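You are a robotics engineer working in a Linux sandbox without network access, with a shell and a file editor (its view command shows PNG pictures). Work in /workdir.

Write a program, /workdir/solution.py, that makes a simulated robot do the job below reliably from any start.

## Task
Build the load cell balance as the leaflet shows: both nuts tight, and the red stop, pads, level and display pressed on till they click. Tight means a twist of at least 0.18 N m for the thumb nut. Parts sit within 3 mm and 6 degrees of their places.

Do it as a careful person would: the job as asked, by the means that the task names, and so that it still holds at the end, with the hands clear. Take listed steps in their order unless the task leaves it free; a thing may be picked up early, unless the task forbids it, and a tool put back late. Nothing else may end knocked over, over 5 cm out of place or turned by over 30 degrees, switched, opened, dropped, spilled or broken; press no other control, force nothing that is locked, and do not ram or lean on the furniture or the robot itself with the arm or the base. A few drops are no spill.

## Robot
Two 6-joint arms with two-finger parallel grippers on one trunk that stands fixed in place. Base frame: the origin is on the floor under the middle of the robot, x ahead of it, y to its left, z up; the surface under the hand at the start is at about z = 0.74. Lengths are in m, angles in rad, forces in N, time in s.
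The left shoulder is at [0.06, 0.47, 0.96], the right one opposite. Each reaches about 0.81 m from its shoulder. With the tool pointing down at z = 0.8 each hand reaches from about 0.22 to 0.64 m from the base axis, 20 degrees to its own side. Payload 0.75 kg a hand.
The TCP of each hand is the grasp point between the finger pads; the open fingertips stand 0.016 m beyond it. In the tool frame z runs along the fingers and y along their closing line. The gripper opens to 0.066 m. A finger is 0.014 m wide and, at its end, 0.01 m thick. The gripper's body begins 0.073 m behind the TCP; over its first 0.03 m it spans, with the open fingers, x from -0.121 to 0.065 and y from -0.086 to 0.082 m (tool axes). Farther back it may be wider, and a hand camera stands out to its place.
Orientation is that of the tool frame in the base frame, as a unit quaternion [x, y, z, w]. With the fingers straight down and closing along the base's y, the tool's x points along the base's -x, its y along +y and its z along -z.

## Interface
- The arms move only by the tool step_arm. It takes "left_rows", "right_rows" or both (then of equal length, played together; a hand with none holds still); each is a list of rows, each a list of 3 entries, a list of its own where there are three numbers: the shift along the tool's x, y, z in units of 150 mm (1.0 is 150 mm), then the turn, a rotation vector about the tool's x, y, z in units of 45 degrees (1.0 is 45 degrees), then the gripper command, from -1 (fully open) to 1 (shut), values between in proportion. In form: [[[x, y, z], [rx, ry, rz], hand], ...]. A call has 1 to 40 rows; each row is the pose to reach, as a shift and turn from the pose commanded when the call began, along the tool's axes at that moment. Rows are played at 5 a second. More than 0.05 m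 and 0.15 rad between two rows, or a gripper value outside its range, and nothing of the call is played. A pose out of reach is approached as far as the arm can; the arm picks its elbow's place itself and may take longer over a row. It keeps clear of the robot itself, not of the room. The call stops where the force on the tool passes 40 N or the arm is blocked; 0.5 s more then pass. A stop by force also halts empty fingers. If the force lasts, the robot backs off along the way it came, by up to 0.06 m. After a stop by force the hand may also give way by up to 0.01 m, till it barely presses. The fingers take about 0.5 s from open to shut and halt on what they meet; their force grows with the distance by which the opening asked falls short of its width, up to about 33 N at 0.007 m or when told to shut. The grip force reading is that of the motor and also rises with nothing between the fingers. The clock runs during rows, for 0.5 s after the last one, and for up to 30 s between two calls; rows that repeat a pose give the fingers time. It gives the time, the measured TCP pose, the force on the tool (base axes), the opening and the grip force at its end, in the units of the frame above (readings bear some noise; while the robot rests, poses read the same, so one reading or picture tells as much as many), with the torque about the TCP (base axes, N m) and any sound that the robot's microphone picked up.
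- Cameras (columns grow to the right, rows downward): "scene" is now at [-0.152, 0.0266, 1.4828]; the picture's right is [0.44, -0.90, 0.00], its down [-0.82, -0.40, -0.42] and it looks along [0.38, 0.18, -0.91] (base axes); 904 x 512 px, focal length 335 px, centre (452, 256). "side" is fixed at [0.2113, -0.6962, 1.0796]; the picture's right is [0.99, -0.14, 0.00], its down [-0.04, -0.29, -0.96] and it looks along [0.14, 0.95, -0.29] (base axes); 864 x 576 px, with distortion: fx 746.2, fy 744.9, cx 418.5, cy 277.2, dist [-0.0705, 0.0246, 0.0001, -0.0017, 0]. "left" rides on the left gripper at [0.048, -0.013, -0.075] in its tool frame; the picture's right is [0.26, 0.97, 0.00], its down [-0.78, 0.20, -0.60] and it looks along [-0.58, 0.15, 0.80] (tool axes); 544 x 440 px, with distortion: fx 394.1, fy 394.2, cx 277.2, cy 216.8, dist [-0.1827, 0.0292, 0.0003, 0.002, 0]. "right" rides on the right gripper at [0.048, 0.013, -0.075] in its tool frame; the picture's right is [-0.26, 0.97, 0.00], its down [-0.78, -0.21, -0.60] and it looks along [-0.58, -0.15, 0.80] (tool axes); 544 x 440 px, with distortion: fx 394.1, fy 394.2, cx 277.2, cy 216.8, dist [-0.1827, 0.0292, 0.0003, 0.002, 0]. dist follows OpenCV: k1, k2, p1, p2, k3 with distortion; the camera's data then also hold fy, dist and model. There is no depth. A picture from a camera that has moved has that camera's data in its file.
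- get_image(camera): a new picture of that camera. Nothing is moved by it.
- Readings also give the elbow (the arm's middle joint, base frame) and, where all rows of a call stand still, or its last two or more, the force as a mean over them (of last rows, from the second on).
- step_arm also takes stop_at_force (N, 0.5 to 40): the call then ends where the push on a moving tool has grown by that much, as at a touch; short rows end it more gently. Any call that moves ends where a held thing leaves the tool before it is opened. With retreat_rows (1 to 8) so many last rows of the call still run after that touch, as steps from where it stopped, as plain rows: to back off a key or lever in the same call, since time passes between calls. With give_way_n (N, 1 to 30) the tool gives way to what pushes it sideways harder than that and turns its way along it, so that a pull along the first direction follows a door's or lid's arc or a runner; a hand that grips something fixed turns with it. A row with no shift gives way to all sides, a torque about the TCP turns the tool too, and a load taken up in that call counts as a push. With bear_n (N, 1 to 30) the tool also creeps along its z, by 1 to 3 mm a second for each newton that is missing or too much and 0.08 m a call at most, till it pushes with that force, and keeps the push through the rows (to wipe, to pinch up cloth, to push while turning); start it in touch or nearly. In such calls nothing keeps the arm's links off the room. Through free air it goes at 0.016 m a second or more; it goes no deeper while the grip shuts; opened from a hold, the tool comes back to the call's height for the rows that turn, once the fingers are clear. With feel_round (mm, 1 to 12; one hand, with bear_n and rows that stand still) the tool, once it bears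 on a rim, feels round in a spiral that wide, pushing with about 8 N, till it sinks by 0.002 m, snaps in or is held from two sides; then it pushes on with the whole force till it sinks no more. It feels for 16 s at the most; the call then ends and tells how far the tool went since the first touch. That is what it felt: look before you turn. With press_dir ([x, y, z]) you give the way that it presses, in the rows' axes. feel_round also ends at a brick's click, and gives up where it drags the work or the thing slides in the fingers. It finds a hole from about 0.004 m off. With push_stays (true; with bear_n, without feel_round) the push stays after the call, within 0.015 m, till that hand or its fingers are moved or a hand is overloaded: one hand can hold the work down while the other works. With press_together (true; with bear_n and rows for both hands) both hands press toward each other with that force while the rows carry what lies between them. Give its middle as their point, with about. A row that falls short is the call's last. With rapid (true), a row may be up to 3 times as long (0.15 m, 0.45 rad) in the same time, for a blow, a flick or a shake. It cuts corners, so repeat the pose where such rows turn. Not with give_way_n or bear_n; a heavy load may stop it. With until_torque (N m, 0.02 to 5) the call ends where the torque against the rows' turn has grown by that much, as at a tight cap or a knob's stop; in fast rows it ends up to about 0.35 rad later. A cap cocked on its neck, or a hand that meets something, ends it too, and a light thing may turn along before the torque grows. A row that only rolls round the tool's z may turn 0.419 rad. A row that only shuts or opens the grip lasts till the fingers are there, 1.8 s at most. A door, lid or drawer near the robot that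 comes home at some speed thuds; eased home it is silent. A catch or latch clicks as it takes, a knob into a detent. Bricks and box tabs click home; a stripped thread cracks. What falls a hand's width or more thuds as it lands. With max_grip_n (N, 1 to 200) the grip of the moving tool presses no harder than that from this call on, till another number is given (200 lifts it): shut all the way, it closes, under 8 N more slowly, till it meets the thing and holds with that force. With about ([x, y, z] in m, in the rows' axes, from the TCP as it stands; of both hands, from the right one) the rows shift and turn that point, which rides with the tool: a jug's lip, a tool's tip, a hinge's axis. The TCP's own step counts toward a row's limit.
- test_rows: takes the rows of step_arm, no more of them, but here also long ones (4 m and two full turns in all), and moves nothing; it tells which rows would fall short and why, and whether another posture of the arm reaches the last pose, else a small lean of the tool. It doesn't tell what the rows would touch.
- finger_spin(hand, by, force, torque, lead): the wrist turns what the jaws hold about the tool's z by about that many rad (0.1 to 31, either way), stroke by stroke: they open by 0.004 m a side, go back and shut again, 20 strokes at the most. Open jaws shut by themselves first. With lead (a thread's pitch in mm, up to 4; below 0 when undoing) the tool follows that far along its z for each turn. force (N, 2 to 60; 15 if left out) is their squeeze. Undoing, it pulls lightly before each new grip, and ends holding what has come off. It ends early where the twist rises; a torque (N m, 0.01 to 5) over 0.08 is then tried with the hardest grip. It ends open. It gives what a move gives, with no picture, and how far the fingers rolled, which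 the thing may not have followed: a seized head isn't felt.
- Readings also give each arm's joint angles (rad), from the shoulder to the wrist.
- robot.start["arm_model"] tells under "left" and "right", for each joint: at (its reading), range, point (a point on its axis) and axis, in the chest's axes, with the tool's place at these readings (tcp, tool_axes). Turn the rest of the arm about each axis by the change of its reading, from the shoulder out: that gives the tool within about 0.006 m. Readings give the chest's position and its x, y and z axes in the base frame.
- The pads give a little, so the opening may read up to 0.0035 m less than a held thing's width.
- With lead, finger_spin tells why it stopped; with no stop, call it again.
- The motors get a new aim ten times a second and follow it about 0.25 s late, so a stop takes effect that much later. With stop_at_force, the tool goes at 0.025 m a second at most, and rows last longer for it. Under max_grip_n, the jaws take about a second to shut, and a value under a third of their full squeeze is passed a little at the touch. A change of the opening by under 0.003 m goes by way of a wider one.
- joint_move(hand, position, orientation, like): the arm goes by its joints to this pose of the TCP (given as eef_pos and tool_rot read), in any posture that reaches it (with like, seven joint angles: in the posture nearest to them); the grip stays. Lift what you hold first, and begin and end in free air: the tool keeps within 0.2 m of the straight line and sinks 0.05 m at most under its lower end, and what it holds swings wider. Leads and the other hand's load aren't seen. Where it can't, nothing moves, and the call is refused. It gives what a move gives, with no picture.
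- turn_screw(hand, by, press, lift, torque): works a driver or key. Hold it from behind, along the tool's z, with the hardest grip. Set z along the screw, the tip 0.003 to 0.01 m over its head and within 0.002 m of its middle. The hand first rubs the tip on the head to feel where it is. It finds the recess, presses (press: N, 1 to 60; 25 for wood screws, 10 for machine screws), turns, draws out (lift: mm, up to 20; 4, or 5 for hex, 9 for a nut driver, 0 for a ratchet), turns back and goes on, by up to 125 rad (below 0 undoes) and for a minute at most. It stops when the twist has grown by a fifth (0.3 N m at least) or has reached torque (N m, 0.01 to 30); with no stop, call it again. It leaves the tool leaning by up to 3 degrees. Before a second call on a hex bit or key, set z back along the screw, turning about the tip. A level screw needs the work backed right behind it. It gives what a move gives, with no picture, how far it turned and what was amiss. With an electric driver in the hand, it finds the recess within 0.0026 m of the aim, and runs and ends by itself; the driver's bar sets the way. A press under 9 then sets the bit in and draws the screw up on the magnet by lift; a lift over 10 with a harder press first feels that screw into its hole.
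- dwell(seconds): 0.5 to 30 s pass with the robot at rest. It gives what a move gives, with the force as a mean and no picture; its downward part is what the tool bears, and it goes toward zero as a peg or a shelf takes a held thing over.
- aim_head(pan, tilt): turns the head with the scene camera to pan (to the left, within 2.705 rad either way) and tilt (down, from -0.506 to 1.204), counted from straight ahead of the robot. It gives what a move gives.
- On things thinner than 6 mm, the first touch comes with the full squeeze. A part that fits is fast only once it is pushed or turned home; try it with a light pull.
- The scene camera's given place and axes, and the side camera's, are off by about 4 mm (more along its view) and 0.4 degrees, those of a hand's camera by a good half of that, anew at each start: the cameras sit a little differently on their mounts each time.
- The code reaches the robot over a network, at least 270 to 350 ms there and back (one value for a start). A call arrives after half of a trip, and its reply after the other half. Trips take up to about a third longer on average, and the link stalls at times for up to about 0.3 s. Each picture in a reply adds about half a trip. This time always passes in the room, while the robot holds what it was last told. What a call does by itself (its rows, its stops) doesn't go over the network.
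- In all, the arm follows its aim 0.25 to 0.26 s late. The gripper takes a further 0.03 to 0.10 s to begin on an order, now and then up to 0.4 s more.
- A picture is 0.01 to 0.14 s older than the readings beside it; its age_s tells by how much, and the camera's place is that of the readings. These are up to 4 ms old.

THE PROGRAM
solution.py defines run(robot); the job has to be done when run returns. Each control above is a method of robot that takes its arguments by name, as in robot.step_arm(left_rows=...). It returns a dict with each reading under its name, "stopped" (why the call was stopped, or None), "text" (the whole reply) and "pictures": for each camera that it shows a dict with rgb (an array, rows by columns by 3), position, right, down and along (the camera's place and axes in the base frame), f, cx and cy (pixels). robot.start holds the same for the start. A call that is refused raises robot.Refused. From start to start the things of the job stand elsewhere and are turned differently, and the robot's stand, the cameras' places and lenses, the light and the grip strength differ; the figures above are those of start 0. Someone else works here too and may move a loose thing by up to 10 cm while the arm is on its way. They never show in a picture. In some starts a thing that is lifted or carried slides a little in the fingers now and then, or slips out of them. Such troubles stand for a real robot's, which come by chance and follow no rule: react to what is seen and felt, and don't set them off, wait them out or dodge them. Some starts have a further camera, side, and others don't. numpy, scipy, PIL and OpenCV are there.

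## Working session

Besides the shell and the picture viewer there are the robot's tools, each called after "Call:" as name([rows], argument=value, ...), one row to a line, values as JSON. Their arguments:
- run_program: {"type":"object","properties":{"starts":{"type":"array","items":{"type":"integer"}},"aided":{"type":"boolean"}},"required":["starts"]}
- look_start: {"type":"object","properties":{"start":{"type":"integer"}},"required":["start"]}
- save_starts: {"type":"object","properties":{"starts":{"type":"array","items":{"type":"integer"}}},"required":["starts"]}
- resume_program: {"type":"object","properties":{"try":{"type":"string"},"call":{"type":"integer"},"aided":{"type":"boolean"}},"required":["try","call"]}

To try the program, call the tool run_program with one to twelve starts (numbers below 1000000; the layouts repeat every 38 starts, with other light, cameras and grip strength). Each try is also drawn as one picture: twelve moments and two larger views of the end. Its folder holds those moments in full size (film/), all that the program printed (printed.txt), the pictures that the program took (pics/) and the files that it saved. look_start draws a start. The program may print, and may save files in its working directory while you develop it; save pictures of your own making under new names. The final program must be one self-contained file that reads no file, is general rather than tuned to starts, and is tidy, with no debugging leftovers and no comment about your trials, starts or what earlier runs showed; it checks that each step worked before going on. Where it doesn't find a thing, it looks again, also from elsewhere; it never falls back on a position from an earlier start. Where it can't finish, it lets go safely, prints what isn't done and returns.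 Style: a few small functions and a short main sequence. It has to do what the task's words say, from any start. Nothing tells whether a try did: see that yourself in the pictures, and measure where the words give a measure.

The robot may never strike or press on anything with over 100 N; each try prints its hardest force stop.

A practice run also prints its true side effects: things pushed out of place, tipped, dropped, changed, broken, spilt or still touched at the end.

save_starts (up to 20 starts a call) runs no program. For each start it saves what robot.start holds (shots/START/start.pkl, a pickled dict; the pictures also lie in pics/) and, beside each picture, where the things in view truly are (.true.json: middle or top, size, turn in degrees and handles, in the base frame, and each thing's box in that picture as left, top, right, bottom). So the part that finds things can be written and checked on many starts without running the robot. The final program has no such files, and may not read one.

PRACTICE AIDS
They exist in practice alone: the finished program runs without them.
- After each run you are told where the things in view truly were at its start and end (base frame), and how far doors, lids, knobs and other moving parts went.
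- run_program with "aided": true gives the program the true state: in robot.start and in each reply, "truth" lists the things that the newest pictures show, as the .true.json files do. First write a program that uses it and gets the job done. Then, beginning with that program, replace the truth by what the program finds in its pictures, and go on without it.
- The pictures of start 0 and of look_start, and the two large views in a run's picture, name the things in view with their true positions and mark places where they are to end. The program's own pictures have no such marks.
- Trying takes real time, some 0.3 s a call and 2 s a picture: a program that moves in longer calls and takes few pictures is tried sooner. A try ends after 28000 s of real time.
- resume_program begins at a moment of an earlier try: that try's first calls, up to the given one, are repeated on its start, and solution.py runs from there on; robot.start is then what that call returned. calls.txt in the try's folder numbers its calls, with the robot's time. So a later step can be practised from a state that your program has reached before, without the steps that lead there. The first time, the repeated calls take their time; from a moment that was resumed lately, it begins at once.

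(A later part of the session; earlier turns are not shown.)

```bash
cd /workdir; ls; wc -l src/*.py dev/*; cat src/a_geom.py src/b_vision.py src/c_parts.py
```

```text
dev
pics
runs
shots
solution.py
src
start0
stats.py
      67 src/a_geom.py
     125 src/b_vision.py
     190 src/c_parts.py
     177 src/d_arm.py
     157 src/e_plan.py
      74 src/f_move.py
     165 src/g_survey.py
     249 src/h_hand.py
     106 src/i_job.py
      39 dev/aid.py
      17 dev/an1.py
      34 dev/an2.py
      19 dev/an3.py
      22 dev/ba.py
     337 dev/ba14.pkl
      48 dev/ba_base.py
      51 dev/ba_fing.py
      27 dev/ba_parts.py
     125 dev/ba_plate.pkl
      43 dev/ba_plate.py
       5 dev/build.sh
      27 dev/cal_off.py
      16 dev/cam.py
      24 dev/col.py
      63 dev/dbg.py
      15 dev/e1.py
      17 dev/e2.py
      33 dev/e3.py
      30 dev/e4.py
       7 dev/ed.py
     109 dev/fit0.py
      23 dev/kin0.py
       7 dev/lags.py
      25 dev/lib0.py
      15 dev/mont.py
      22 dev/notes.py
      23 dev/nut_off.py
  113378 dev/parts8.pkl
      15 dev/plan_dbg.py
      12 dev/plan_dbg2.py
      33 dev/plan_off.py
       2 dev/py
    1312 dev/sol.py
      16 dev/sur_off.py
       7 dev/truth.py
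      24 dev/viz.py
      34 dev/x1.py
      14 dev/x2.py
      12 dev/x3.py
      15 dev/x4.py
      11 dev/x5.py
  117418 total
"""Builds the load cell balance.  Lengths are in mm; a pose is a 4 x 4 matrix."""
import itertools
from collections import Counter
from dataclasses import dataclass, replace
from functools import cached_property, lru_cache

import cv2
import numpy as np
from numpy.linalg import inv, norm
from scipy.spatial.transform import Rotation

TABLE = 740.0


class Trouble(Exception):
    """A step did not work."""


class Blocked(Trouble):
    """A move was stopped by what the hand met."""


# ---------------------------------------------------------------- poses

def frame(rotation, place):
    pose = np.eye(4)
    pose[:3, :3], pose[:3, 3] = rotation, place
    return pose


def at(x=0, y=0, z=0):
    return frame(np.eye(3), (x, y, z))


def nudge(shift_and_turn):
    v = np.asarray(shift_and_turn, float)
    return frame(cv2.Rodrigues(v[3:])[0], v[:3])


def twist(pose):
    return np.concatenate([pose[:3, 3], Rotation.from_matrix(pose[:3, :3]).as_rotvec()])


def rx(angle):
    return nudge([0, 0, 0, angle, 0, 0])


def ry(angle):
    return nudge([0, 0, 0, 0, angle, 0])


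def rz(angle):
    return nudge([0, 0, 0, 0, 0, angle])


def apply(pose, points):
    return np.asarray(points, float) @ pose[:3, :3].T + pose[:3, 3]


def yaw_of(pose):
    return np.arctan2(pose[1, 0], pose[0, 0])


def between(a, b, share):
    """The pose a share of the way along the straight line from a to b."""
    return a @ nudge(share * twist(inv(a) @ b))


# ---------------------------------------------------------------- fitting outlines to pictures

def sample(image, uv):
    uv = np.asarray(uv, np.float32)
    return cv2.remap(image, uv[..., 0], uv[..., 1], cv2.INTER_LINEAR)


class View:
    """A picture with its camera; `free` marks the pixels that nothing known stands before."""

    def __init__(self, picture):
        self.image = cv2.GaussianBlur(picture["rgb"].astype(np.float32), (0, 0), 0.7)
        self.focal = np.array([picture["f"], picture.get("fy", picture["f"])])
        self.centre = np.array([picture["cx"], picture["cy"]])
        self.dist = np.array(picture.get("dist", np.zeros(5)), float)
        axes = Rotation.from_matrix(np.c_[picture["right"], picture["down"], picture["along"]])
        self.pose = frame(axes.as_matrix(), 1000 * np.array(picture["position"]))
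        self.free = np.pad(np.ones(np.array(self.image.shape[:2]) - 6, np.float32), 3)

    def pixels(self, seen):
        """Where points given in the camera's frame show in the picture."""
        x, y = np.moveaxis(seen[..., :2] / np.maximum(seen[..., 2:], 1), -1, 0)
        k1, k2, p1, p2, k3 = self.dist
        r = np.minimum(x * x + y * y, 2)
        gain = 1 + r * (k1 + r * (k2 + r * k3))
        bent = [x * gain + 2 * p1 * x * y + p2 * (r + 2 * x * x), y * gain + 2 * p2 * x * y + p1 * (r + 2 * y * y)]
        return np.stack(bent, -1) * self.focal + self.centre

    def project(self, points):
        return self.pixels(apply(inv(self.pose), points))

    def hide(self, points, rim=3):
        """Marks what the convex body with these corners covers."""
        points = np.asarray(points)
        uv = self.project((points[:, None] + points[None]).reshape(-1, 3) / 2)
        hull = cv2.convexHull(np.clip(uv, -3000, 3000).round().astype(np.int32))
        cv2.fillConvexPoly(self.free, hull, 0)
        cv2.polylines(self.free, [hull], True, 0, 2 * rim + 1)

    def outline(self, shape, seen):
        """The shape's edge points, their pixels, outward normals and colours, and which show."""
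        edges = shape(inv(seen)[:3, 3])
        points = apply(seen, edges[:, :3])
        uv = self.pixels(points)
        along, out = (self.pixels(points + 0.1 * edges[:, k:k + 3] @ seen[:3, :3].T) - uv for k in (3, 6))
        normal = along[:, ::-1] * (1, -1) / (norm(along, axis=1)[:, None] + 1e-9)
        normal *= np.where((normal * out).sum(1) < 0, -1, 1)[:, None]
        shows = (points[:, 2] > 20) & (sample(self.free, uv[None])[0] > 0.5)
        return edges[:, :3], uv, normal, edges[:, 9:], shows

    def edge_offsets(self, uv, normal, colours, reach):
        """How far along each normal the nearest strong edge lies, and how much it counts."""
        steps = np.arange(-reach - 2, reach + 2.1, 0.5)
        line = uv[:, None] + steps[None, :, None] * normal[:, None]
        rgb = sample(self.image, line)
        value, light = (rgb * colours[:, None, :3]).sum(2), rgb.mean(2)
        drop = value[:, :-4] - value[:, 4:]
        drop = np.where(colours[:, 3:] > 0, abs(drop), drop)
        contrast = drop / ((light[:, :-4] + light[:, 4:]) / 2 + 25) * (sample(self.free, line)[:, 2:-2] > 0.5)
        before, here, after = drop[:, :-2], drop[:, 1:-1], drop[:, 2:]
        contrast = contrast[:, 1:-1] * ((here >= before) & (here > after))
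        best = (np.minimum(contrast, 0.5) * np.exp(-0.5 * (steps[3:-3] / reach) ** 2)).argmax(1)
        offset = steps[3:-3] + 0.25 * (before - after) / np.minimum(before - 2 * here + after, -1e-6)
        each = np.arange(len(uv)), best
        return np.clip(offset[each], -reach - 2, reach + 2), np.clip((contrast[each] - 0.05) / 0.1, 0, 1)

    def refine(self, shape, seen, prior, trust, reaches):
        """Draws the shape onto the picture's edges, held near the prior pose by `trust`."""
        for reach in reaches:
            points, uv, normal, colours, shows = self.outline(shape, seen)
            if shows.sum() < 8:
                return Fit(self.pose @ seen, 0, 0, np.zeros((6, 6)))
            points, uv, normal = points[shows], uv[shows], normal[shows]
            offset, strength = self.edge_offsets(uv, normal, colours[shows], reach)
            steps = np.diag([1e-2] * 3 + [1e-5] * 3)
            slopes = np.array([((self.pixels(apply(seen @ nudge(s), points)) - uv) * normal).sum(1) / s.sum()
                               for s in steps])
            for k in range(1, 6):
                miss = offset + ((uv - self.pixels(apply(seen, points))) * normal).sum(1)
                width = max(0.6, reach * 0.6 ** k)
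                weighted = slopes * strength / (1 + (miss / width) ** 2) ** 2 / max(width, 1) ** 2
                pull = weighted @ miss - trust @ twist(inv(prior) @ seen)
                seen = seen @ nudge(np.linalg.solve(weighted @ slopes.T + trust, pull))
        hits = ((abs(miss) < 1.2) & (strength > 0.2)).sum()
        return Fit(self.pose @ seen, hits / len(miss), hits, weighted @ slopes.T)

    def shifts(self, shape, seen, span, count=3):
        """The shifts within `span` pixels that lay the shape's outline best on edges."""
        _, uv, normal, colours, _ = self.outline(shape, seen)
        soft, edge = cv2.GaussianBlur(np.log(self.image + 20), (0, 0), 2.5), 2 * span
        slope = np.dstack([cv2.Sobel(soft, -1, 1, 0), cv2.Sobel(soft, -1, 0, 1)]) / 8 * self.free[..., None]
        slope = np.pad(slope, ((edge, edge), (edge, edge), (0, 0)))
        near = ((uv > -span) & (uv < np.array(self.free.shape[::-1]) + span - 1)).all(1)
        score = np.zeros((2 * span // 3 + 1,) * 2, np.float32)
        for (u, v), n, c in zip(uv[near].round().astype(int) + span, normal[near], colours[near]):
            drop = slope[v:v + edge + 1:3, u:u + edge + 1:3] @ -np.outer(n, c[:3]).ravel()
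            score += np.clip(abs(drop) / 2 if c[3] else drop, -0.02, 0.07)
        peaks = np.argwhere(score == cv2.dilate(score, np.ones((5, 5))))
        return sorted(3.0 * peaks[:, ::-1] - span, key=lambda s: -score[tuple(((s[::-1] + span) / 3).astype(int))])[:count]

    def fit(self, shape, pose, spread, span=0, turns=(0,), axes=None):
        """Finds the shape near a pose, known to within `spread` along and about its own or other axes."""
        link = np.eye(4) if axes is None else inv(axes) @ pose
        change = np.array([twist(link @ nudge(step) @ inv(link)) * 1e4 for step in np.eye(6) / 1e4]) / spread
        prior, trust = inv(self.pose) @ pose, change @ change.T
        if not span:
            return self.refine(shape, prior, prior, trust, (6, 4, 3, 2))
        fits = []
        for seen in (prior @ rz(turn) for turn in turns):
            steps = np.diag([1] * 3 + [1e-3] * 3)
            slopes = np.array([(self.pixels((seen @ nudge(s))[:3, 3]) - self.pixels(seen[:3, 3])) / s.sum() for s in steps])
            gain = inv(trust) @ slopes @ inv(slopes.T @ inv(trust) @ slopes + np.eye(2))
            fits += [self.refine(shape, seen @ nudge(gain @ shift), prior, trust, (12, 8, 5, 3, 2))
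                     for shift in self.shifts(shape, seen, span)]
        return max(fits, key=lambda fit: fit.share * fit.hits)


@dataclass
class Fit:
    pose: np.ndarray
    share: float            # of the outline's visible points, those that lie on an edge
    hits: int
    sharpness: np.ndarray   # inverse covariance of the pose, by the picture alone


# ---------------------------------------------------------------- the shapes of things
# An edge point is a row: place, direction, outward direction, and the mix of R, G, B that is
# greater inside than outside, with a 1 after it where either side may be the greater.

BRIGHT, DARK, EITHER = (0.5, 0.2, 0.3, 0), (-0.33, -0.33, -0.33, 0), (0.33, 0.33, 0.33, 1)
RED, BLUE, WARM, LIME = (1, -1, 0, 0), (-0.5, -0.5, 1, 0), (1, -0.4, -0.6, 0), (0, 0.8, -1, 0)


def polygon(corners, step=2.0):
    """Points and outward normals along a polygon given anticlockwise."""
    corners, rows = np.array(corners, float), []
    for a, b in zip(corners, np.roll(corners, -1, 0)):
        length = norm(b - a)
        x, y = (b - a) / length
        rows += [[*(a + s * np.array([x, y])), y, -x] for s in np.linspace(1.2, length - 1.2, max(2, int(length / step)))]
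    return np.array(rows)


def rectangle(length, width, x=0, step=2.0):
    return polygon(np.array([(-1, -1), (1, -1), (1, 1), (-1, 1)]) * (length / 2, width / 2) + (x, 0), step)


def circle(radius, x=0, y=0, count=32):
    """A negative radius makes a hole."""
    angles = np.arange(count) * 2 * np.pi / count
    out = np.c_[np.cos(angles), np.sin(angles)]
    return np.c_[radius * out + (x, y), out]


def flat(line, z, colour):
    zero = np.zeros(len(line))
    return np.c_[line[:, :2], z + zero, -line[:, 3], line[:, 2], zero, line[:, 2:], zero, np.tile(colour, (len(line), 1))]


def prism(line, low, high, colour, eye):
    """The level edges of an upright body that bound it as seen from the eye."""
    facing = ((eye[:2] - line[:, :2]) * line[:, 2:]).sum(1) > 0
    top, foot = flat(line[facing != (eye[2] > high)], high, colour), flat(line[facing != (eye[2] < low)], low, colour)
    top[:, 8], foot[:, 8] = 1, -1
    return np.vstack([top, foot])


def cylinder(radius, low, high, colour, eye, x=0, y=0, count=32):
    towards = eye[:2] - (x, y)
    angles = np.arctan2(*towards[::-1]) + np.array([-1, 1]) * np.arccos(min(1, radius / norm(towards)))
    flanks = [[x + radius * np.cos(a), y + radius * np.sin(a), z, 0, 0, 1, np.cos(a), np.sin(a), 0, *colour]
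              for a in angles for z in np.arange(low + 1.5, high - 1, 3)]
    return np.vstack([prism(circle(radius, x, y, count), low, high, colour, eye), *flanks])


PLATE_TOP = 14.0
STUD, PEG, RING, BRACKETS = (22.1, 83.1), (22.1, -22.9), (-54.8, -94.9), (-53.8, 70.2)
BRACKET = np.array([(21.6, 12.1), (21.6, 35.6), (-21.6, 35.6), (-21.6, 12.1),
                    (-18.6, 12.1), (-18.6, 32.6), (18.6, 32.6), (18.6, 12.1)])
PLATE_RIM = flat(rectangle(169.5, 249.5, step=5), -1.2, BRIGHT)
BRACKET_RIMS = np.vstack([polygon(side * BRACKET + BRACKETS, 3) for side in (1, -1)])


def plate_shape(eye):
    """The base, from the middle of its top face."""
    return np.vstack([PLATE_RIM, prism(BRACKET_RIMS, 0, 4.1, DARK, eye),
                      prism(circle(14.5, *RING), 0, 4.6, DARK, eye), prism(circle(-11.4, *RING), 0, 4.6, DARK, eye)])


FINGERTIP = 16.0


def finger_shape(gap):
    """The edges that a hand's camera sees of its fingers, in the tool's frame."""
    lines = [((-1.6, -0.35, 15.9), (8.1, -0.35, 15.9), (0, -1, 0.3), 8),
             ((-1.6, -0.35, 15.9), (-19.3, 4.5, -34.1), (0, -1, 0), 20),
             ((8.1, 2.3, 15.9), (14.3, 14.8, -14.1), (1, 0, 1), 16)]
    rows = np.array([[*point, *np.subtract(b, a) / norm(np.subtract(b, a)), *out]
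                     for a, b, out, count in lines for point in np.linspace(a, b, count + 2)[1:-1]])
    rows[:, 1] += gap / 2
    rows = np.vstack([rows, rows * ((1, -1, 1) * 3)])
    return lambda eye: np.c_[rows, np.tile(DARK, (len(rows), 1))]


BLADE = np.array([(-1.6, -0.4, 15.9), (8.1, -0.4, 15.9), (8.1, 2.3, 15.9), (-23.2, 5.5, -45), (-23.2, 27, -45),
                  (20.7, 3, -45), (20.7, 27.6, -45)])
KNUCKLE = np.array([(x, y, z) for x, z in ((24.8, -38), (0, -45), (20, -62)) for y in (4.5, 30)])


def finger_bodies(gap):
    return [(body + (0, gap / 2, 0)) * (1, side, 1) for body in (BLADE, KNUCKLE) for side in (1, -1)]


def block(length, width, height, x=0, y=0):
    return np.array(list(itertools.product((x - length / 2, x + length / 2), (y - width / 2, y + width / 2), (0, height))))


def drum(radius, height, x=0, y=0):
    return np.array([(*point, z) for point in circle(radius * 1.04, x, y, 12)[:, :2] for z in (0, height)])


def holes(x, z, radii, colour):
    """The stud's hole at x and the pins' holes beside it."""
    return np.vstack([flat(circle(radii[abs(k)], x + 15 * k, 0, 14), z, colour) for k in (-1, 0, 1)])


def grip(width, x=0, z=9, yaw=0):
    """Where the fingers pinch a part, and how wide it is there."""
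    return rz(yaw) @ at(x, 0, z), width


@dataclass(eq=False)
class Kind:
    """A kind of part.  Its frame lies in the middle of its foot, with x along it."""
    name: str
    bodies: list        # convex bodies that hold it
    shape: object       # eye -> edge points
    grips: list
    paint: dict         # colours -> the share of its footprint that they cover from afar
    turns: int = 24     # how many ways round it fits
    guises: int = 1     # how many more ways round it looks alike from afar

    @property
    def corners(self):
        return np.vstack(self.bodies)

    @property
    def headings(self):
        return [rz(k * np.pi / 12) for k in range(0, 24 // self.turns, 2)]

    @cached_property
    def sole(self):
        """Points all over its underside."""
        feet = [body[body[:, 2] == 0] for body in self.bodies]
        return np.unique([(a + share * (b - a)).round() for foot in feet for a, b in itertools.combinations(foot, 2)
                          for share in np.linspace(0, 1, int(norm(b - a) / 15) + 2)], axis=0)


QUARTERS = [rz(k * np.pi / 2) for k in range(4)]
CROSS = polygon([apply(turn, (x, y, 0))[:2] for turn in QUARTERS for x, y in ((55, -12), (55, 12), (12, 12))], 3)
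CARRIER_PEGS = [turn @ at(46, 0, 9) for turn in QUARTERS]
SPACER_TOP = np.vstack([flat(rectangle(46, 26), 11.8, BLUE), holes(0, 11.6, (3.9, 2.9), (0, 0, -1, 0))])
NUT_RIM, NUT_BORE = circle(12.75, count=48), flat(circle(3.7, count=16), 13.7, (-1, 0.4, 0.6, 0))
CELL_TOP = np.vstack([flat(rectangle(152, 28, step=3), 22.6, EITHER), flat(rectangle(42, 21.5, step=3), 22.9, EITHER),
                      holes(-53, 22.7, (3.5, 2.5), DARK)])
CARRIER_TOP = np.vstack([holes(0, 8.7, (3.7, 2.7), DARK),
                         *[flat(circle(2.7, *peg[:2, 3], 12), 15.4, BRIGHT) for peg in CARRIER_PEGS]])
DISPLAY_TOP = np.vstack([flat(rectangle(40, 22, -8), 21.4, BRIGHT), flat(circle(5.5, 22, 0, 20), 22, RED)])
PAN_RIM = flat(circle(66, count=120), 26, BRIGHT)


def nut_shape(eye):
    return np.vstack([prism(NUT_RIM, 4.4, 14, WARM, eye), flat(NUT_RIM[NUT_RIM[:, 2:] @ eye[:2] > 13], 14, EITHER), NUT_BORE])


STOP = Kind("red stop", [drum(8, 12)], lambda eye: cylinder(7.85, 0.5, 10.5, RED, eye), [grip(16)], {"red": 1})
SPACER = Kind("spacer", [block(46, 26, 12)], lambda eye: SPACER_TOP, [grip(26), grip(46, yaw=np.pi / 2)], {"blue": 1}, 2)
CELL = Kind("load cell", [block(152, 28, 23), block(34, 6, 43, 53), drum(3, 51, 53)], lambda eye: CELL_TOP,
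            [grip(28, x, 12, yaw) for x in (-10, 10) for yaw in (0, np.pi)], {"grey white": 1, "white": 0.15}, 1, 2)
NUT = Kind("thumb nut", [drum(13, 14)], nut_shape, [grip(26, z=10.5)], {"brass": 1})
CARRIER = Kind("carrier", [block(110, 24, 9), block(24, 110, 9), *[drum(3, 16, *peg[:2, 3]) for peg in CARRIER_PEGS]],
               lambda eye: np.vstack([prism(CROSS, 0.3, 8.7, DARK, eye), CARRIER_TOP]),
               [grip(24, -25, 8, yaw) for yaw in (0, np.pi / 2)], {"black": 1}, 2, 2)
PAD = Kind("pad", [drum(7, 19)], lambda eye: cylinder(6.85, 0.5, 18, WARM, eye), [grip(14, z=11)], {"orange": 1})
LEVEL = Kind("level", [drum(11, 16)], lambda eye: np.vstack([cylinder(11, 0.5, 15, EITHER, eye), flat(circle(9), 16, LIME)]),
             [grip(22, z=13)], {"white lime": 1, "lime": 0.15})
DISPLAY = Kind("display", [block(64, 36, 22)], lambda eye: np.vstack([prism(rectangle(64, 36), 0.5, 20, DARK, eye), DISPLAY_TOP]),
               [grip(36, 0, 13, yaw) for yaw in (0, np.pi)], {"black grey white red lime": 1, "black": 0.3, "white lime": 0.1, "red": 0.01}, 1, 2)
PAN = Kind("pan", [drum(66, 26)], lambda eye: PAN_RIM,
           [(at(0, side * 62, 18) @ rx(-side * 0.38), 2) for side in (1, -1)], {"grey white": 1})
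BASE = Kind("base", [block(170, 250, PLATE_TOP)], plate_shape, [], {"white": 1}, 1, 2)
PLATE_BODIES = [block(170, 250, 0), drum(3, 41, *STUD), block(4, 34, 19, *STUD), drum(3, 6, *PEG),
                drum(14.5, 5, *RING), block(43, 71, 4, *BRACKETS)]


@dataclass(eq=False)
class Thing:
    kind: Kind
    pose: np.ndarray

    @property
    def bodies(self):
        return [apply(self.pose, body) for body in self.kind.bodies]


@lru_cache
def hand_points(gap):
    """Points on the side of a gripper that faces its work."""
    fingers = [(x * (7.5 + 20 * back), side * (gap / 2 + y * (10 + 16 * back)), FINGERTIP - 61 * back)
               for back in np.linspace(0, 1, 6) for x in (-1, 0, 1) for y in (0, 0.5, 1) for side in (1, -1)]
    slabs = [(-30, 30, 87, -70), (40, 67, 25, -66), (-122, -40, 27, -85)]
    return np.array(fingers + [(x, y, z) for x0, x1, wide, z in slabs for x in np.linspace(x0, x1, 7)
                               for y in np.linspace(-wide, wide, wide // 7 + 1)])
```

```bash
cd /workdir; cat src/d_arm.py src/e_plan.py
```

```text
# ---------------------------------------------------------------- the arms

UPPER_ARM, FOREARM, HAND = 305.9, 300.1, 199.7
OPEN = 66.0
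STRAIGHTEST = 0.2    # the least bend of the elbow
WRIST_STIFFNESS = 10.0   # N m for each rad that the roll trails its command
DOWN = ry(np.pi)
LAG = np.array([[-2.5, -45, -12, -2, -4, -2], [2.5, -7, -1, 2, 4, 2]]) / 1000   # command less angle, each way
LAG_SPREAD = np.array([3, 20, 8, 3, 5, 3]) / 1000
MOUNT_SPREAD = [2] * 3 + [0.003] * 3
ERROR_SPREAD = np.r_[0.04, 0.02, 0.02, 0.07, 0.07, 0.03, MOUNT_SPREAD, 12, 12, 6, 0.006, 0.006, 0.01]


def forward(q):
    """The tool's pose from the shoulder."""
    return (rz(q[0]) @ ry(q[1]) @ at(z=UPPER_ARM) @ ry(q[2]) @ at(z=FOREARM)
            @ rz(q[3]) @ ry(q[4]) @ rz(q[5]) @ at(z=HAND))


def joints(pose, least=0.0):
    """The joint angles that put the tool at a pose from the shoulder, or as near as the elbow allows."""
    x, y, z = wrist = pose[:3, 3] - HAND * pose[:3, 2]
    elbow = np.arccos(np.clip((wrist @ wrist - UPPER_ARM ** 2 - FOREARM ** 2) / (2 * UPPER_ARM * FOREARM), -1, np.cos(least)))
    lift = np.arctan2(np.hypot(x, y), z) - np.arctan2(FOREARM * np.sin(elbow), UPPER_ARM + FOREARM * np.cos(elbow))
    swing = np.arctan2(y, x)
    r = (rz(swing) @ ry(lift + elbow)).T @ pose
    return np.array([swing, lift, elbow, np.arctan2(r[1, 2], r[0, 2]), np.arccos(np.clip(r[2, 2], -1, 1)),
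                     np.arctan2(r[2, 1], -r[2, 0])])


class Arm:
    """One arm.  Its poses are the true ones: it corrects for its joints' offsets and friction."""

    def __init__(self, robot, side):
        self.robot, self.side, self.sign = robot, side, 1 if side == "left" else -1
        self.shoulder = at(*1000 * (np.array(robot.start["chest position"]) + robot.start["arm_model"][side]["point"][1]))
        self.error = np.zeros(18)   # of the joints, the camera's mount and the shoulder's pose
        self.doubt = np.diag(ERROR_SPREAD ** 2)
        self.lag, self.way, self.opening = LAG.copy(), np.ones(6, int), OPEN
        self.parked = self.calibrated = self.clicked = False
        self.read(robot.start)
        self.command = self.q
        self.mount = inv(self.shoulder @ forward(self.q)) @ View(robot.start["pictures"][side]).pose

    def read(self, reply):
        turn = Rotation.from_quat(reply[self.side + "_tool_rot"]).as_matrix()
        self.q = joints(inv(self.shoulder) @ frame(turn, 1000 * np.array(reply[self.side + "_eef_pos"])))
        self.gap, self.reply = 1000 * reply[self.side + "_finger_gap"], reply
        self.clicked |= "heard: snap" in reply["text"]

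    def poses(self, error, q=None):
        """The tool's and the camera's pose, given these errors."""
        tool = self.shoulder @ nudge(error[12:]) @ forward((self.q if q is None else q) + error[:6])
        return tool, tool @ nudge(error[6:12]) @ self.mount

    @property
    def tool(self):
        return self.poses(self.error)[0]

    def solve(self, pose):
        return joints(inv(self.shoulder @ nudge(self.error[12:])) @ pose, STRAIGHTEST) - self.error[:6]

    def reaches(self, pose):
        return self.solve(pose)[2] + self.error[2] > STRAIGHTEST + 0.01

    def strain(self, pose):
        """How awkward a pose is for the arm; infinite where it is out of reach."""
        q = self.solve(pose) + self.error[:6]
        if not (STRAIGHTEST + 0.13 < q[2] < 2.5 and abs(q[3]) < 1.3 and 0.3 < q[4] < 2.05 and abs(q[5]) < 2.85):
            return np.inf
        return 12 * max(0, 0.8 - q[2]) ** 2 + 0.05 * q[5] ** 2

    def rest(self):
        """Sets the command anew where the arm stands, after a call that left it unknown."""
        pose = self.shoulder @ forward(self.q)
        self.command = self.q
        self.read(self.robot.joint_move(hand=self.side, position=list(pose[:3, 3] / 1000),
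                                        orientation=list(Rotation.from_matrix(pose[:3, :3]).as_quat()),
                                        like=self.reply[self.side + "_joint angles"]))

    def play(self, commands, **options):
        """Sends joint commands as rows, with rows put between those that lie too far apart."""
        poses = [forward(self.command)]
        for a, b in zip([self.command, *commands], commands):
            step = twist(inv(forward(a)) @ forward(b))
            count = int(max(norm(step[:3]) / 45, norm(step[3:]) / 0.135)) + 1
            poses += [forward(q) for q in np.linspace(a, b, count + 1)[1:]]
        for k in range(0, len(poses) - 1, 40):
            steps = [twist(inv(poses[k]) @ pose) for pose in poses[k + 1:k + 41]]
            rows = [[list(s[:3] / 150), list(s[3:] / (np.pi / 4)), 1 - 2 * self.opening / OPEN] for s in steps]
            self.read(self.robot.step_arm(**{self.side + "_rows": rows}, **options))
            self.command = joints(poses[k + len(rows)])
            if stopped := self.reply["stopped"]:
                self.rest()
                raise (Trouble if "left the tool" in stopped else Blocked)("the arm was " + stopped.split(";")[0])

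    def follow(self, path, free=True):
        """Goes through joint angles, each command leading by the lag for the way its joint turns."""
        commands, since, last = [], self.q, self.q
        for goal in path:
            way = np.where(abs(goal - last) > 1e-4, goal > last, self.way)
            since, self.way = np.where(way != self.way, last, since), way
            lead = self.lag[way, range(6)]
            if not commands and abs(last + lead - self.command).max() > 0.01:
                commands.append(last + lead)
            commands.append(goal + lead)
            last = goal
        self.play(commands + commands[-1:])
        if free:
            self.lag[way, range(6)] += np.where(abs(last - since) > 0.005, 0.7, 0.4) * np.clip(last - self.q, -0.015, 0.015)
            self.lag = np.clip(self.lag, LAG - LAG_SPREAD, LAG + LAG_SPREAD)

    def line(self, start, goal, step, gently=True):
        """Joint angles along a straight line, `step` mm apart and, if gently, closer at its end."""
        way = twist(inv(start) @ goal)
        count = int(max(norm(way[:3]) / step, norm(way[3:]) / 0.12, gently)) + 1
        shares = np.r_[np.arange(1, count), [count - 0.4, count - 0.1] * gently, count] / count
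        return [self.solve(between(start, goal, share)) for share in shares]

    def move(self, goal, step=30, free=True):
        self.follow(self.line(self.tool, goal, step), free)

    def settle(self, goal, within):
        """Moves gently, again and again, while the tool rests beside its goal."""
        for _ in range(4):
            if norm((self.tool - goal)[:3, 3] * (1, 1, 0.4)) > within:
                self.move(goal, 6)

    def relax(self):
        """Stops pushing on whatever the tool touches."""
        self.play(np.linspace(self.command, self.q + self.lag.mean(0), 3)[1:])

    def roll(self, angle, step, **options):
        """Rolls the wrist to an angle; tells whether it got there without a stop."""
        turn = angle - self.command[5]
        turns = np.linspace(0, turn, int(abs(turn) / step) + 2)[1:]
        rows = [[[0, 0, 0], [0, 0, turn / (np.pi / 4)], 1 - 2 * self.opening / OPEN] for turn in turns]
        self.read(self.robot.step_arm(**{self.side + "_rows": rows}, **options))
        self.command, stopped = np.r_[self.command[:5], angle], self.reply["stopped"]
        if stopped:
            self.rest()
        return not stopped

    def grip(self, opening, **options):
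        self.opening = min(opening, OPEN)
        self.play([self.command] * 2, **options)

    def look(self):
        """A picture from the hand, at the camera's true pose and with the fingers marked."""
        view = View(self.robot.get_image(camera=self.side)["pictures"][self.side])
        self.q = joints(inv(self.shoulder) @ view.pose @ inv(self.mount))
        view.pose = self.poses(self.error)[1]
        for body in finger_bodies(self.gap):
            view.hide(apply(self.tool, body))
        return view

    def learn(self, view, fit, truly, spread):
        """Corrects the arm's errors by a fit of something whose pose is known (None: its fingers)."""
        seen, error = inv(view.pose) @ fit.pose, self.error

        def miss(error):
            tool, camera = self.poses(error)
            return twist(inv(camera @ seen) @ (tool if truly is None else truly))
        noise = inv(fit.sharpness + 1e-4 * np.eye(6)) + np.diag(np.square(spread))
        for _ in range(3):
            slopes = np.array([(miss(error + step) - miss(error)) / step.sum() for step in np.diag(ERROR_SPREAD / 1000)]).T
            surprise = miss(error) + slopes @ (self.error - error)
            weight = inv(slopes @ self.doubt @ slopes.T + noise)
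            gain = self.doubt @ slopes.T @ weight
            error = self.error - gain @ surprise
        likely = fit.share > 0.6 and surprise @ weight @ surprise < 30 + fit.hits * (fit.share > 0.8)
        if likely:
            self.error, self.doubt = error, self.doubt - gain @ slopes @ self.doubt
            view.pose = self.poses(error)[1]
        return likely


# ---------------------------------------------------------------- planning

CELL_SIZE, MAP_CORNER, MAP_SHAPE = 3.0, np.array([150, -560]), (410, 240)
PINCH = np.array([1.5, 0, 10])   # the point between the pads that is set on a grip
LEANS = np.radians([0, 2.5, 5, 7.5, 10, 15, 20, 25, 30, 35, 40, -8, -16])
SKEWS = 0, -0.3, 0.3, -0.55, 0.55
RETAKE = 2.5                     # the cost of setting a part down and taking it anew


def cells(points):
    """Column and row on the map of the bench."""
    return np.clip(np.round((np.asarray(points)[..., :2] - MAP_CORNER) / CELL_SIZE).astype(np.int32), 0,
                   np.array(MAP_SHAPE[::-1]) - 1)


def widen(image, mm):
    return cv2.dilate(image, cv2.getStructuringElement(cv2.MORPH_ELLIPSE, (2 * round(mm / CELL_SIZE) + 1,) * 2))


def overlap(heights, points):
    """How deep the points reach into what stands on the bench."""
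    column, row = cells(points).T
    return (heights[row, column] - points[:, 2]).max()


@dataclass
class Grasp:
    arm: Arm
    hold: np.ndarray   # the tool's pose in the part's frame
    width: float
    lean: float
    skew: float = 0    # of the fingers to the part's sides, before they shut

    @property
    def opening(self):
        return min(OPEN, (self.width + 14 * abs(np.sin(self.skew))) / np.cos(self.skew) + 14)


def grasps(arms, kind):
    for arm, (place, width), lean in itertools.product(arms, kind.grips, LEANS):
        rise = 7.5 * abs(np.sin(lean)) + 6 * (np.cos(lean) - 1)
        pinch = PINCH * (kind is not NUT, 1, 1)
        yield Grasp(arm, place @ at(z=rise) @ ry(-lean) @ DOWN @ at(*-pinch), width, lean)


class Room:
    """The room that the bench leaves a hand that is to handle a thing, now or some steps ahead."""

    def __init__(self, bench, thing, ahead=0):
        self.known = np.full(MAP_SHAPE, TABLE, np.float32)
        for body in sorted(bench.bodies(thing, ahead), key=lambda body: body[:, 2].max()):
            cv2.fillConvexPoly(self.known, cv2.convexHull(cells(body)), body[:, 2].max())
        self.close, self.clutter = widen(self.known, 4), widen(bench.clutter, 6)
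        self.wide = np.maximum(widen(self.known, 12), self.clutter)

    def best(self, grasp, kind, pose, rise=20):
        """The cost of holding a part at a pose, and that pose turned the best way round."""
        points, best = hand_points(grasp.opening), (np.inf, None)
        margins = np.where(points[:, 2:] < -20, (0, 0, 6), 0)
        for turn in range(kind.turns):
            turned = pose @ rz(2 * np.pi * turn / kind.turns + grasp.skew)
            tool = turned @ grasp.hold
            cost = grasp.arm.strain(tool)
            if cost < best[0]:
                hand = apply(tool, points) - margins
                cost += grasp.arm.strain(at(z=rise) @ tool) + np.clip(overlap(self.wide, hand) / 15, 0, 4)
                if cost < best[0] and overlap(self.close, hand) < 0:
                    best = cost, turned
        return best

    def free_spots(self, kind, near):
        """Poses on the bench, well apart and nearest first, at which a part can be set down."""
        radius = norm(kind.corners[:, :2], axis=1).max()
        taken = widen(np.maximum(self.known, self.clutter), radius + 18) > TABLE + 1
        points = np.argwhere(~taken)[:, ::-1] * CELL_SIZE + MAP_CORNER
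        spots = []
        while len(points) and len(spots) < 8:
            spots.append(points[norm(points - near, axis=1).argmin()])
            points = points[norm(points - spots[-1], axis=1) > 60]
        return [at(*spot, TABLE) @ turn for spot in spots for turn in kind.headings]


class Plan:
    """How a part gets to its seat: in one go, or by way of a spot where it can be taken anew."""

    def __init__(self, bench, thing):
        self.bench, self.thing, self.kind = bench, thing, thing.kind
        ahead, self.step = next((k, step) for k, step in enumerate(bench.to_do) if step.kind is thing.kind)
        self.due, self.room, self.options = ahead == 0, Room(bench, thing, ahead), list(grasps(bench.arms, thing.kind))

    def holds(self, ahead):
        """The ways to take the part where it lies, cheapest first: cost, grasp and the part's pose as grasped."""
        room, holds = Room(self.bench, self.thing, ahead), []
        for grasp, skew in itertools.product(self.options, SKEWS if self.kind in (SPACER, CELL, DISPLAY) else (0,)):
            cost, pose = room.best(replace(grasp, skew=skew), self.kind, self.thing.pose)
            holds.append((cost + 2.5 * grasp.lean ** 2 + 12 * abs(skew), replace(grasp, skew=skew), pose))
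        return sorted(holds, key=lambda hold: hold[0])

    def hemmed_in(self):
        """Whether the next step would make the part much harder to take."""
        near = norm((self.thing.pose - self.bench.seat(self.bench.to_do[0]))[:2, 3]) < 220
        return near and self.holds(1)[0][0] > self.holds(0)[0][0] + RETAKE

    def put(self, grasp):
        cost, pose = self.room.best(grasp, self.kind, self.bench.seat(self.step), self.step.depth + 12)
        return cost + (100 if self.kind is NUT else 4) * grasp.lean ** 2, pose

    @cached_property
    def puts(self):
        return np.array([self.put(grasp)[0] for grasp in self.options])

    @cached_property
    def stages(self):
        """Spots for setting the part down, each with the cost of going on from there."""
        spots = self.room.free_spots(self.kind, self.bench.plate[:2, 3])
        if self.due:
            on_base = [self.bench.plate @ at(x, y) @ turn for x, y in ((-58, -30), (-70, -20), (-70, 0)) for turn in self.kind.headings]
            spots += [spot for spot in on_base if overlap(self.room.close, apply(spot, self.kind.sole)) < 1]
        useful = [(put, grasp) for put, grasp in zip(self.puts, self.options) if put < self.puts.min() + RETAKE]
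        stages = [(RETAKE + min(put + self.room.best(grasp, self.kind, spot)[0] for put, grasp in useful), spot)
                  for spot in spots if useful]
        return sorted(stages, key=lambda stage: stage[0])

    def onward(self, grasp, bound=np.inf):
        """The cost of going on with a grasp, the part's next pose, and whether that is its seat."""
        best = (*self.put(grasp), True) if self.due else (np.inf, None, False)
        if min(best[0], bound) > self.puts.min() + RETAKE:
            for rest, spot in self.stages:
                if rest < min(best[0], bound):
                    cost, pose = self.room.best(grasp, self.kind, spot)
                    best = min(best, (rest + cost, pose, False), key=lambda option: option[0])
        return best

    def take(self):
        """The cost of the best way to take the part, and its grasp."""
        best = np.inf, None
        for cost, grasp, pose in self.holds(0):
            if cost < best[0]:
                cost += self.onward(replace(grasp, skew=0), best[0] - cost)[0]
            if cost < best[0]:
                best = cost, replace(grasp, hold=inv(self.thing.pose) @ pose @ grasp.hold)
        return best


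def choose(bench, thorough):
    """The plan and grasp for the handiest part that is due, after any that this one would hem in."""
    options = []
    for plan in (Plan(bench, thing) for thing in bench.loose):
        urgent = thorough and plan.hemmed_in()
        if urgent or plan.due:
            cost, grasp = plan.take()
            options.append((cost + 50 * plan.due - 100 * urgent, plan, grasp))
    cost, plan, grasp = min(options, key=lambda option: option[0], default=(np.inf, None, None))
    if grasp is None:
        raise Trouble("no %s is to be seen within reach" % bench.to_do[0].kind.name)
    return plan, grasp
```

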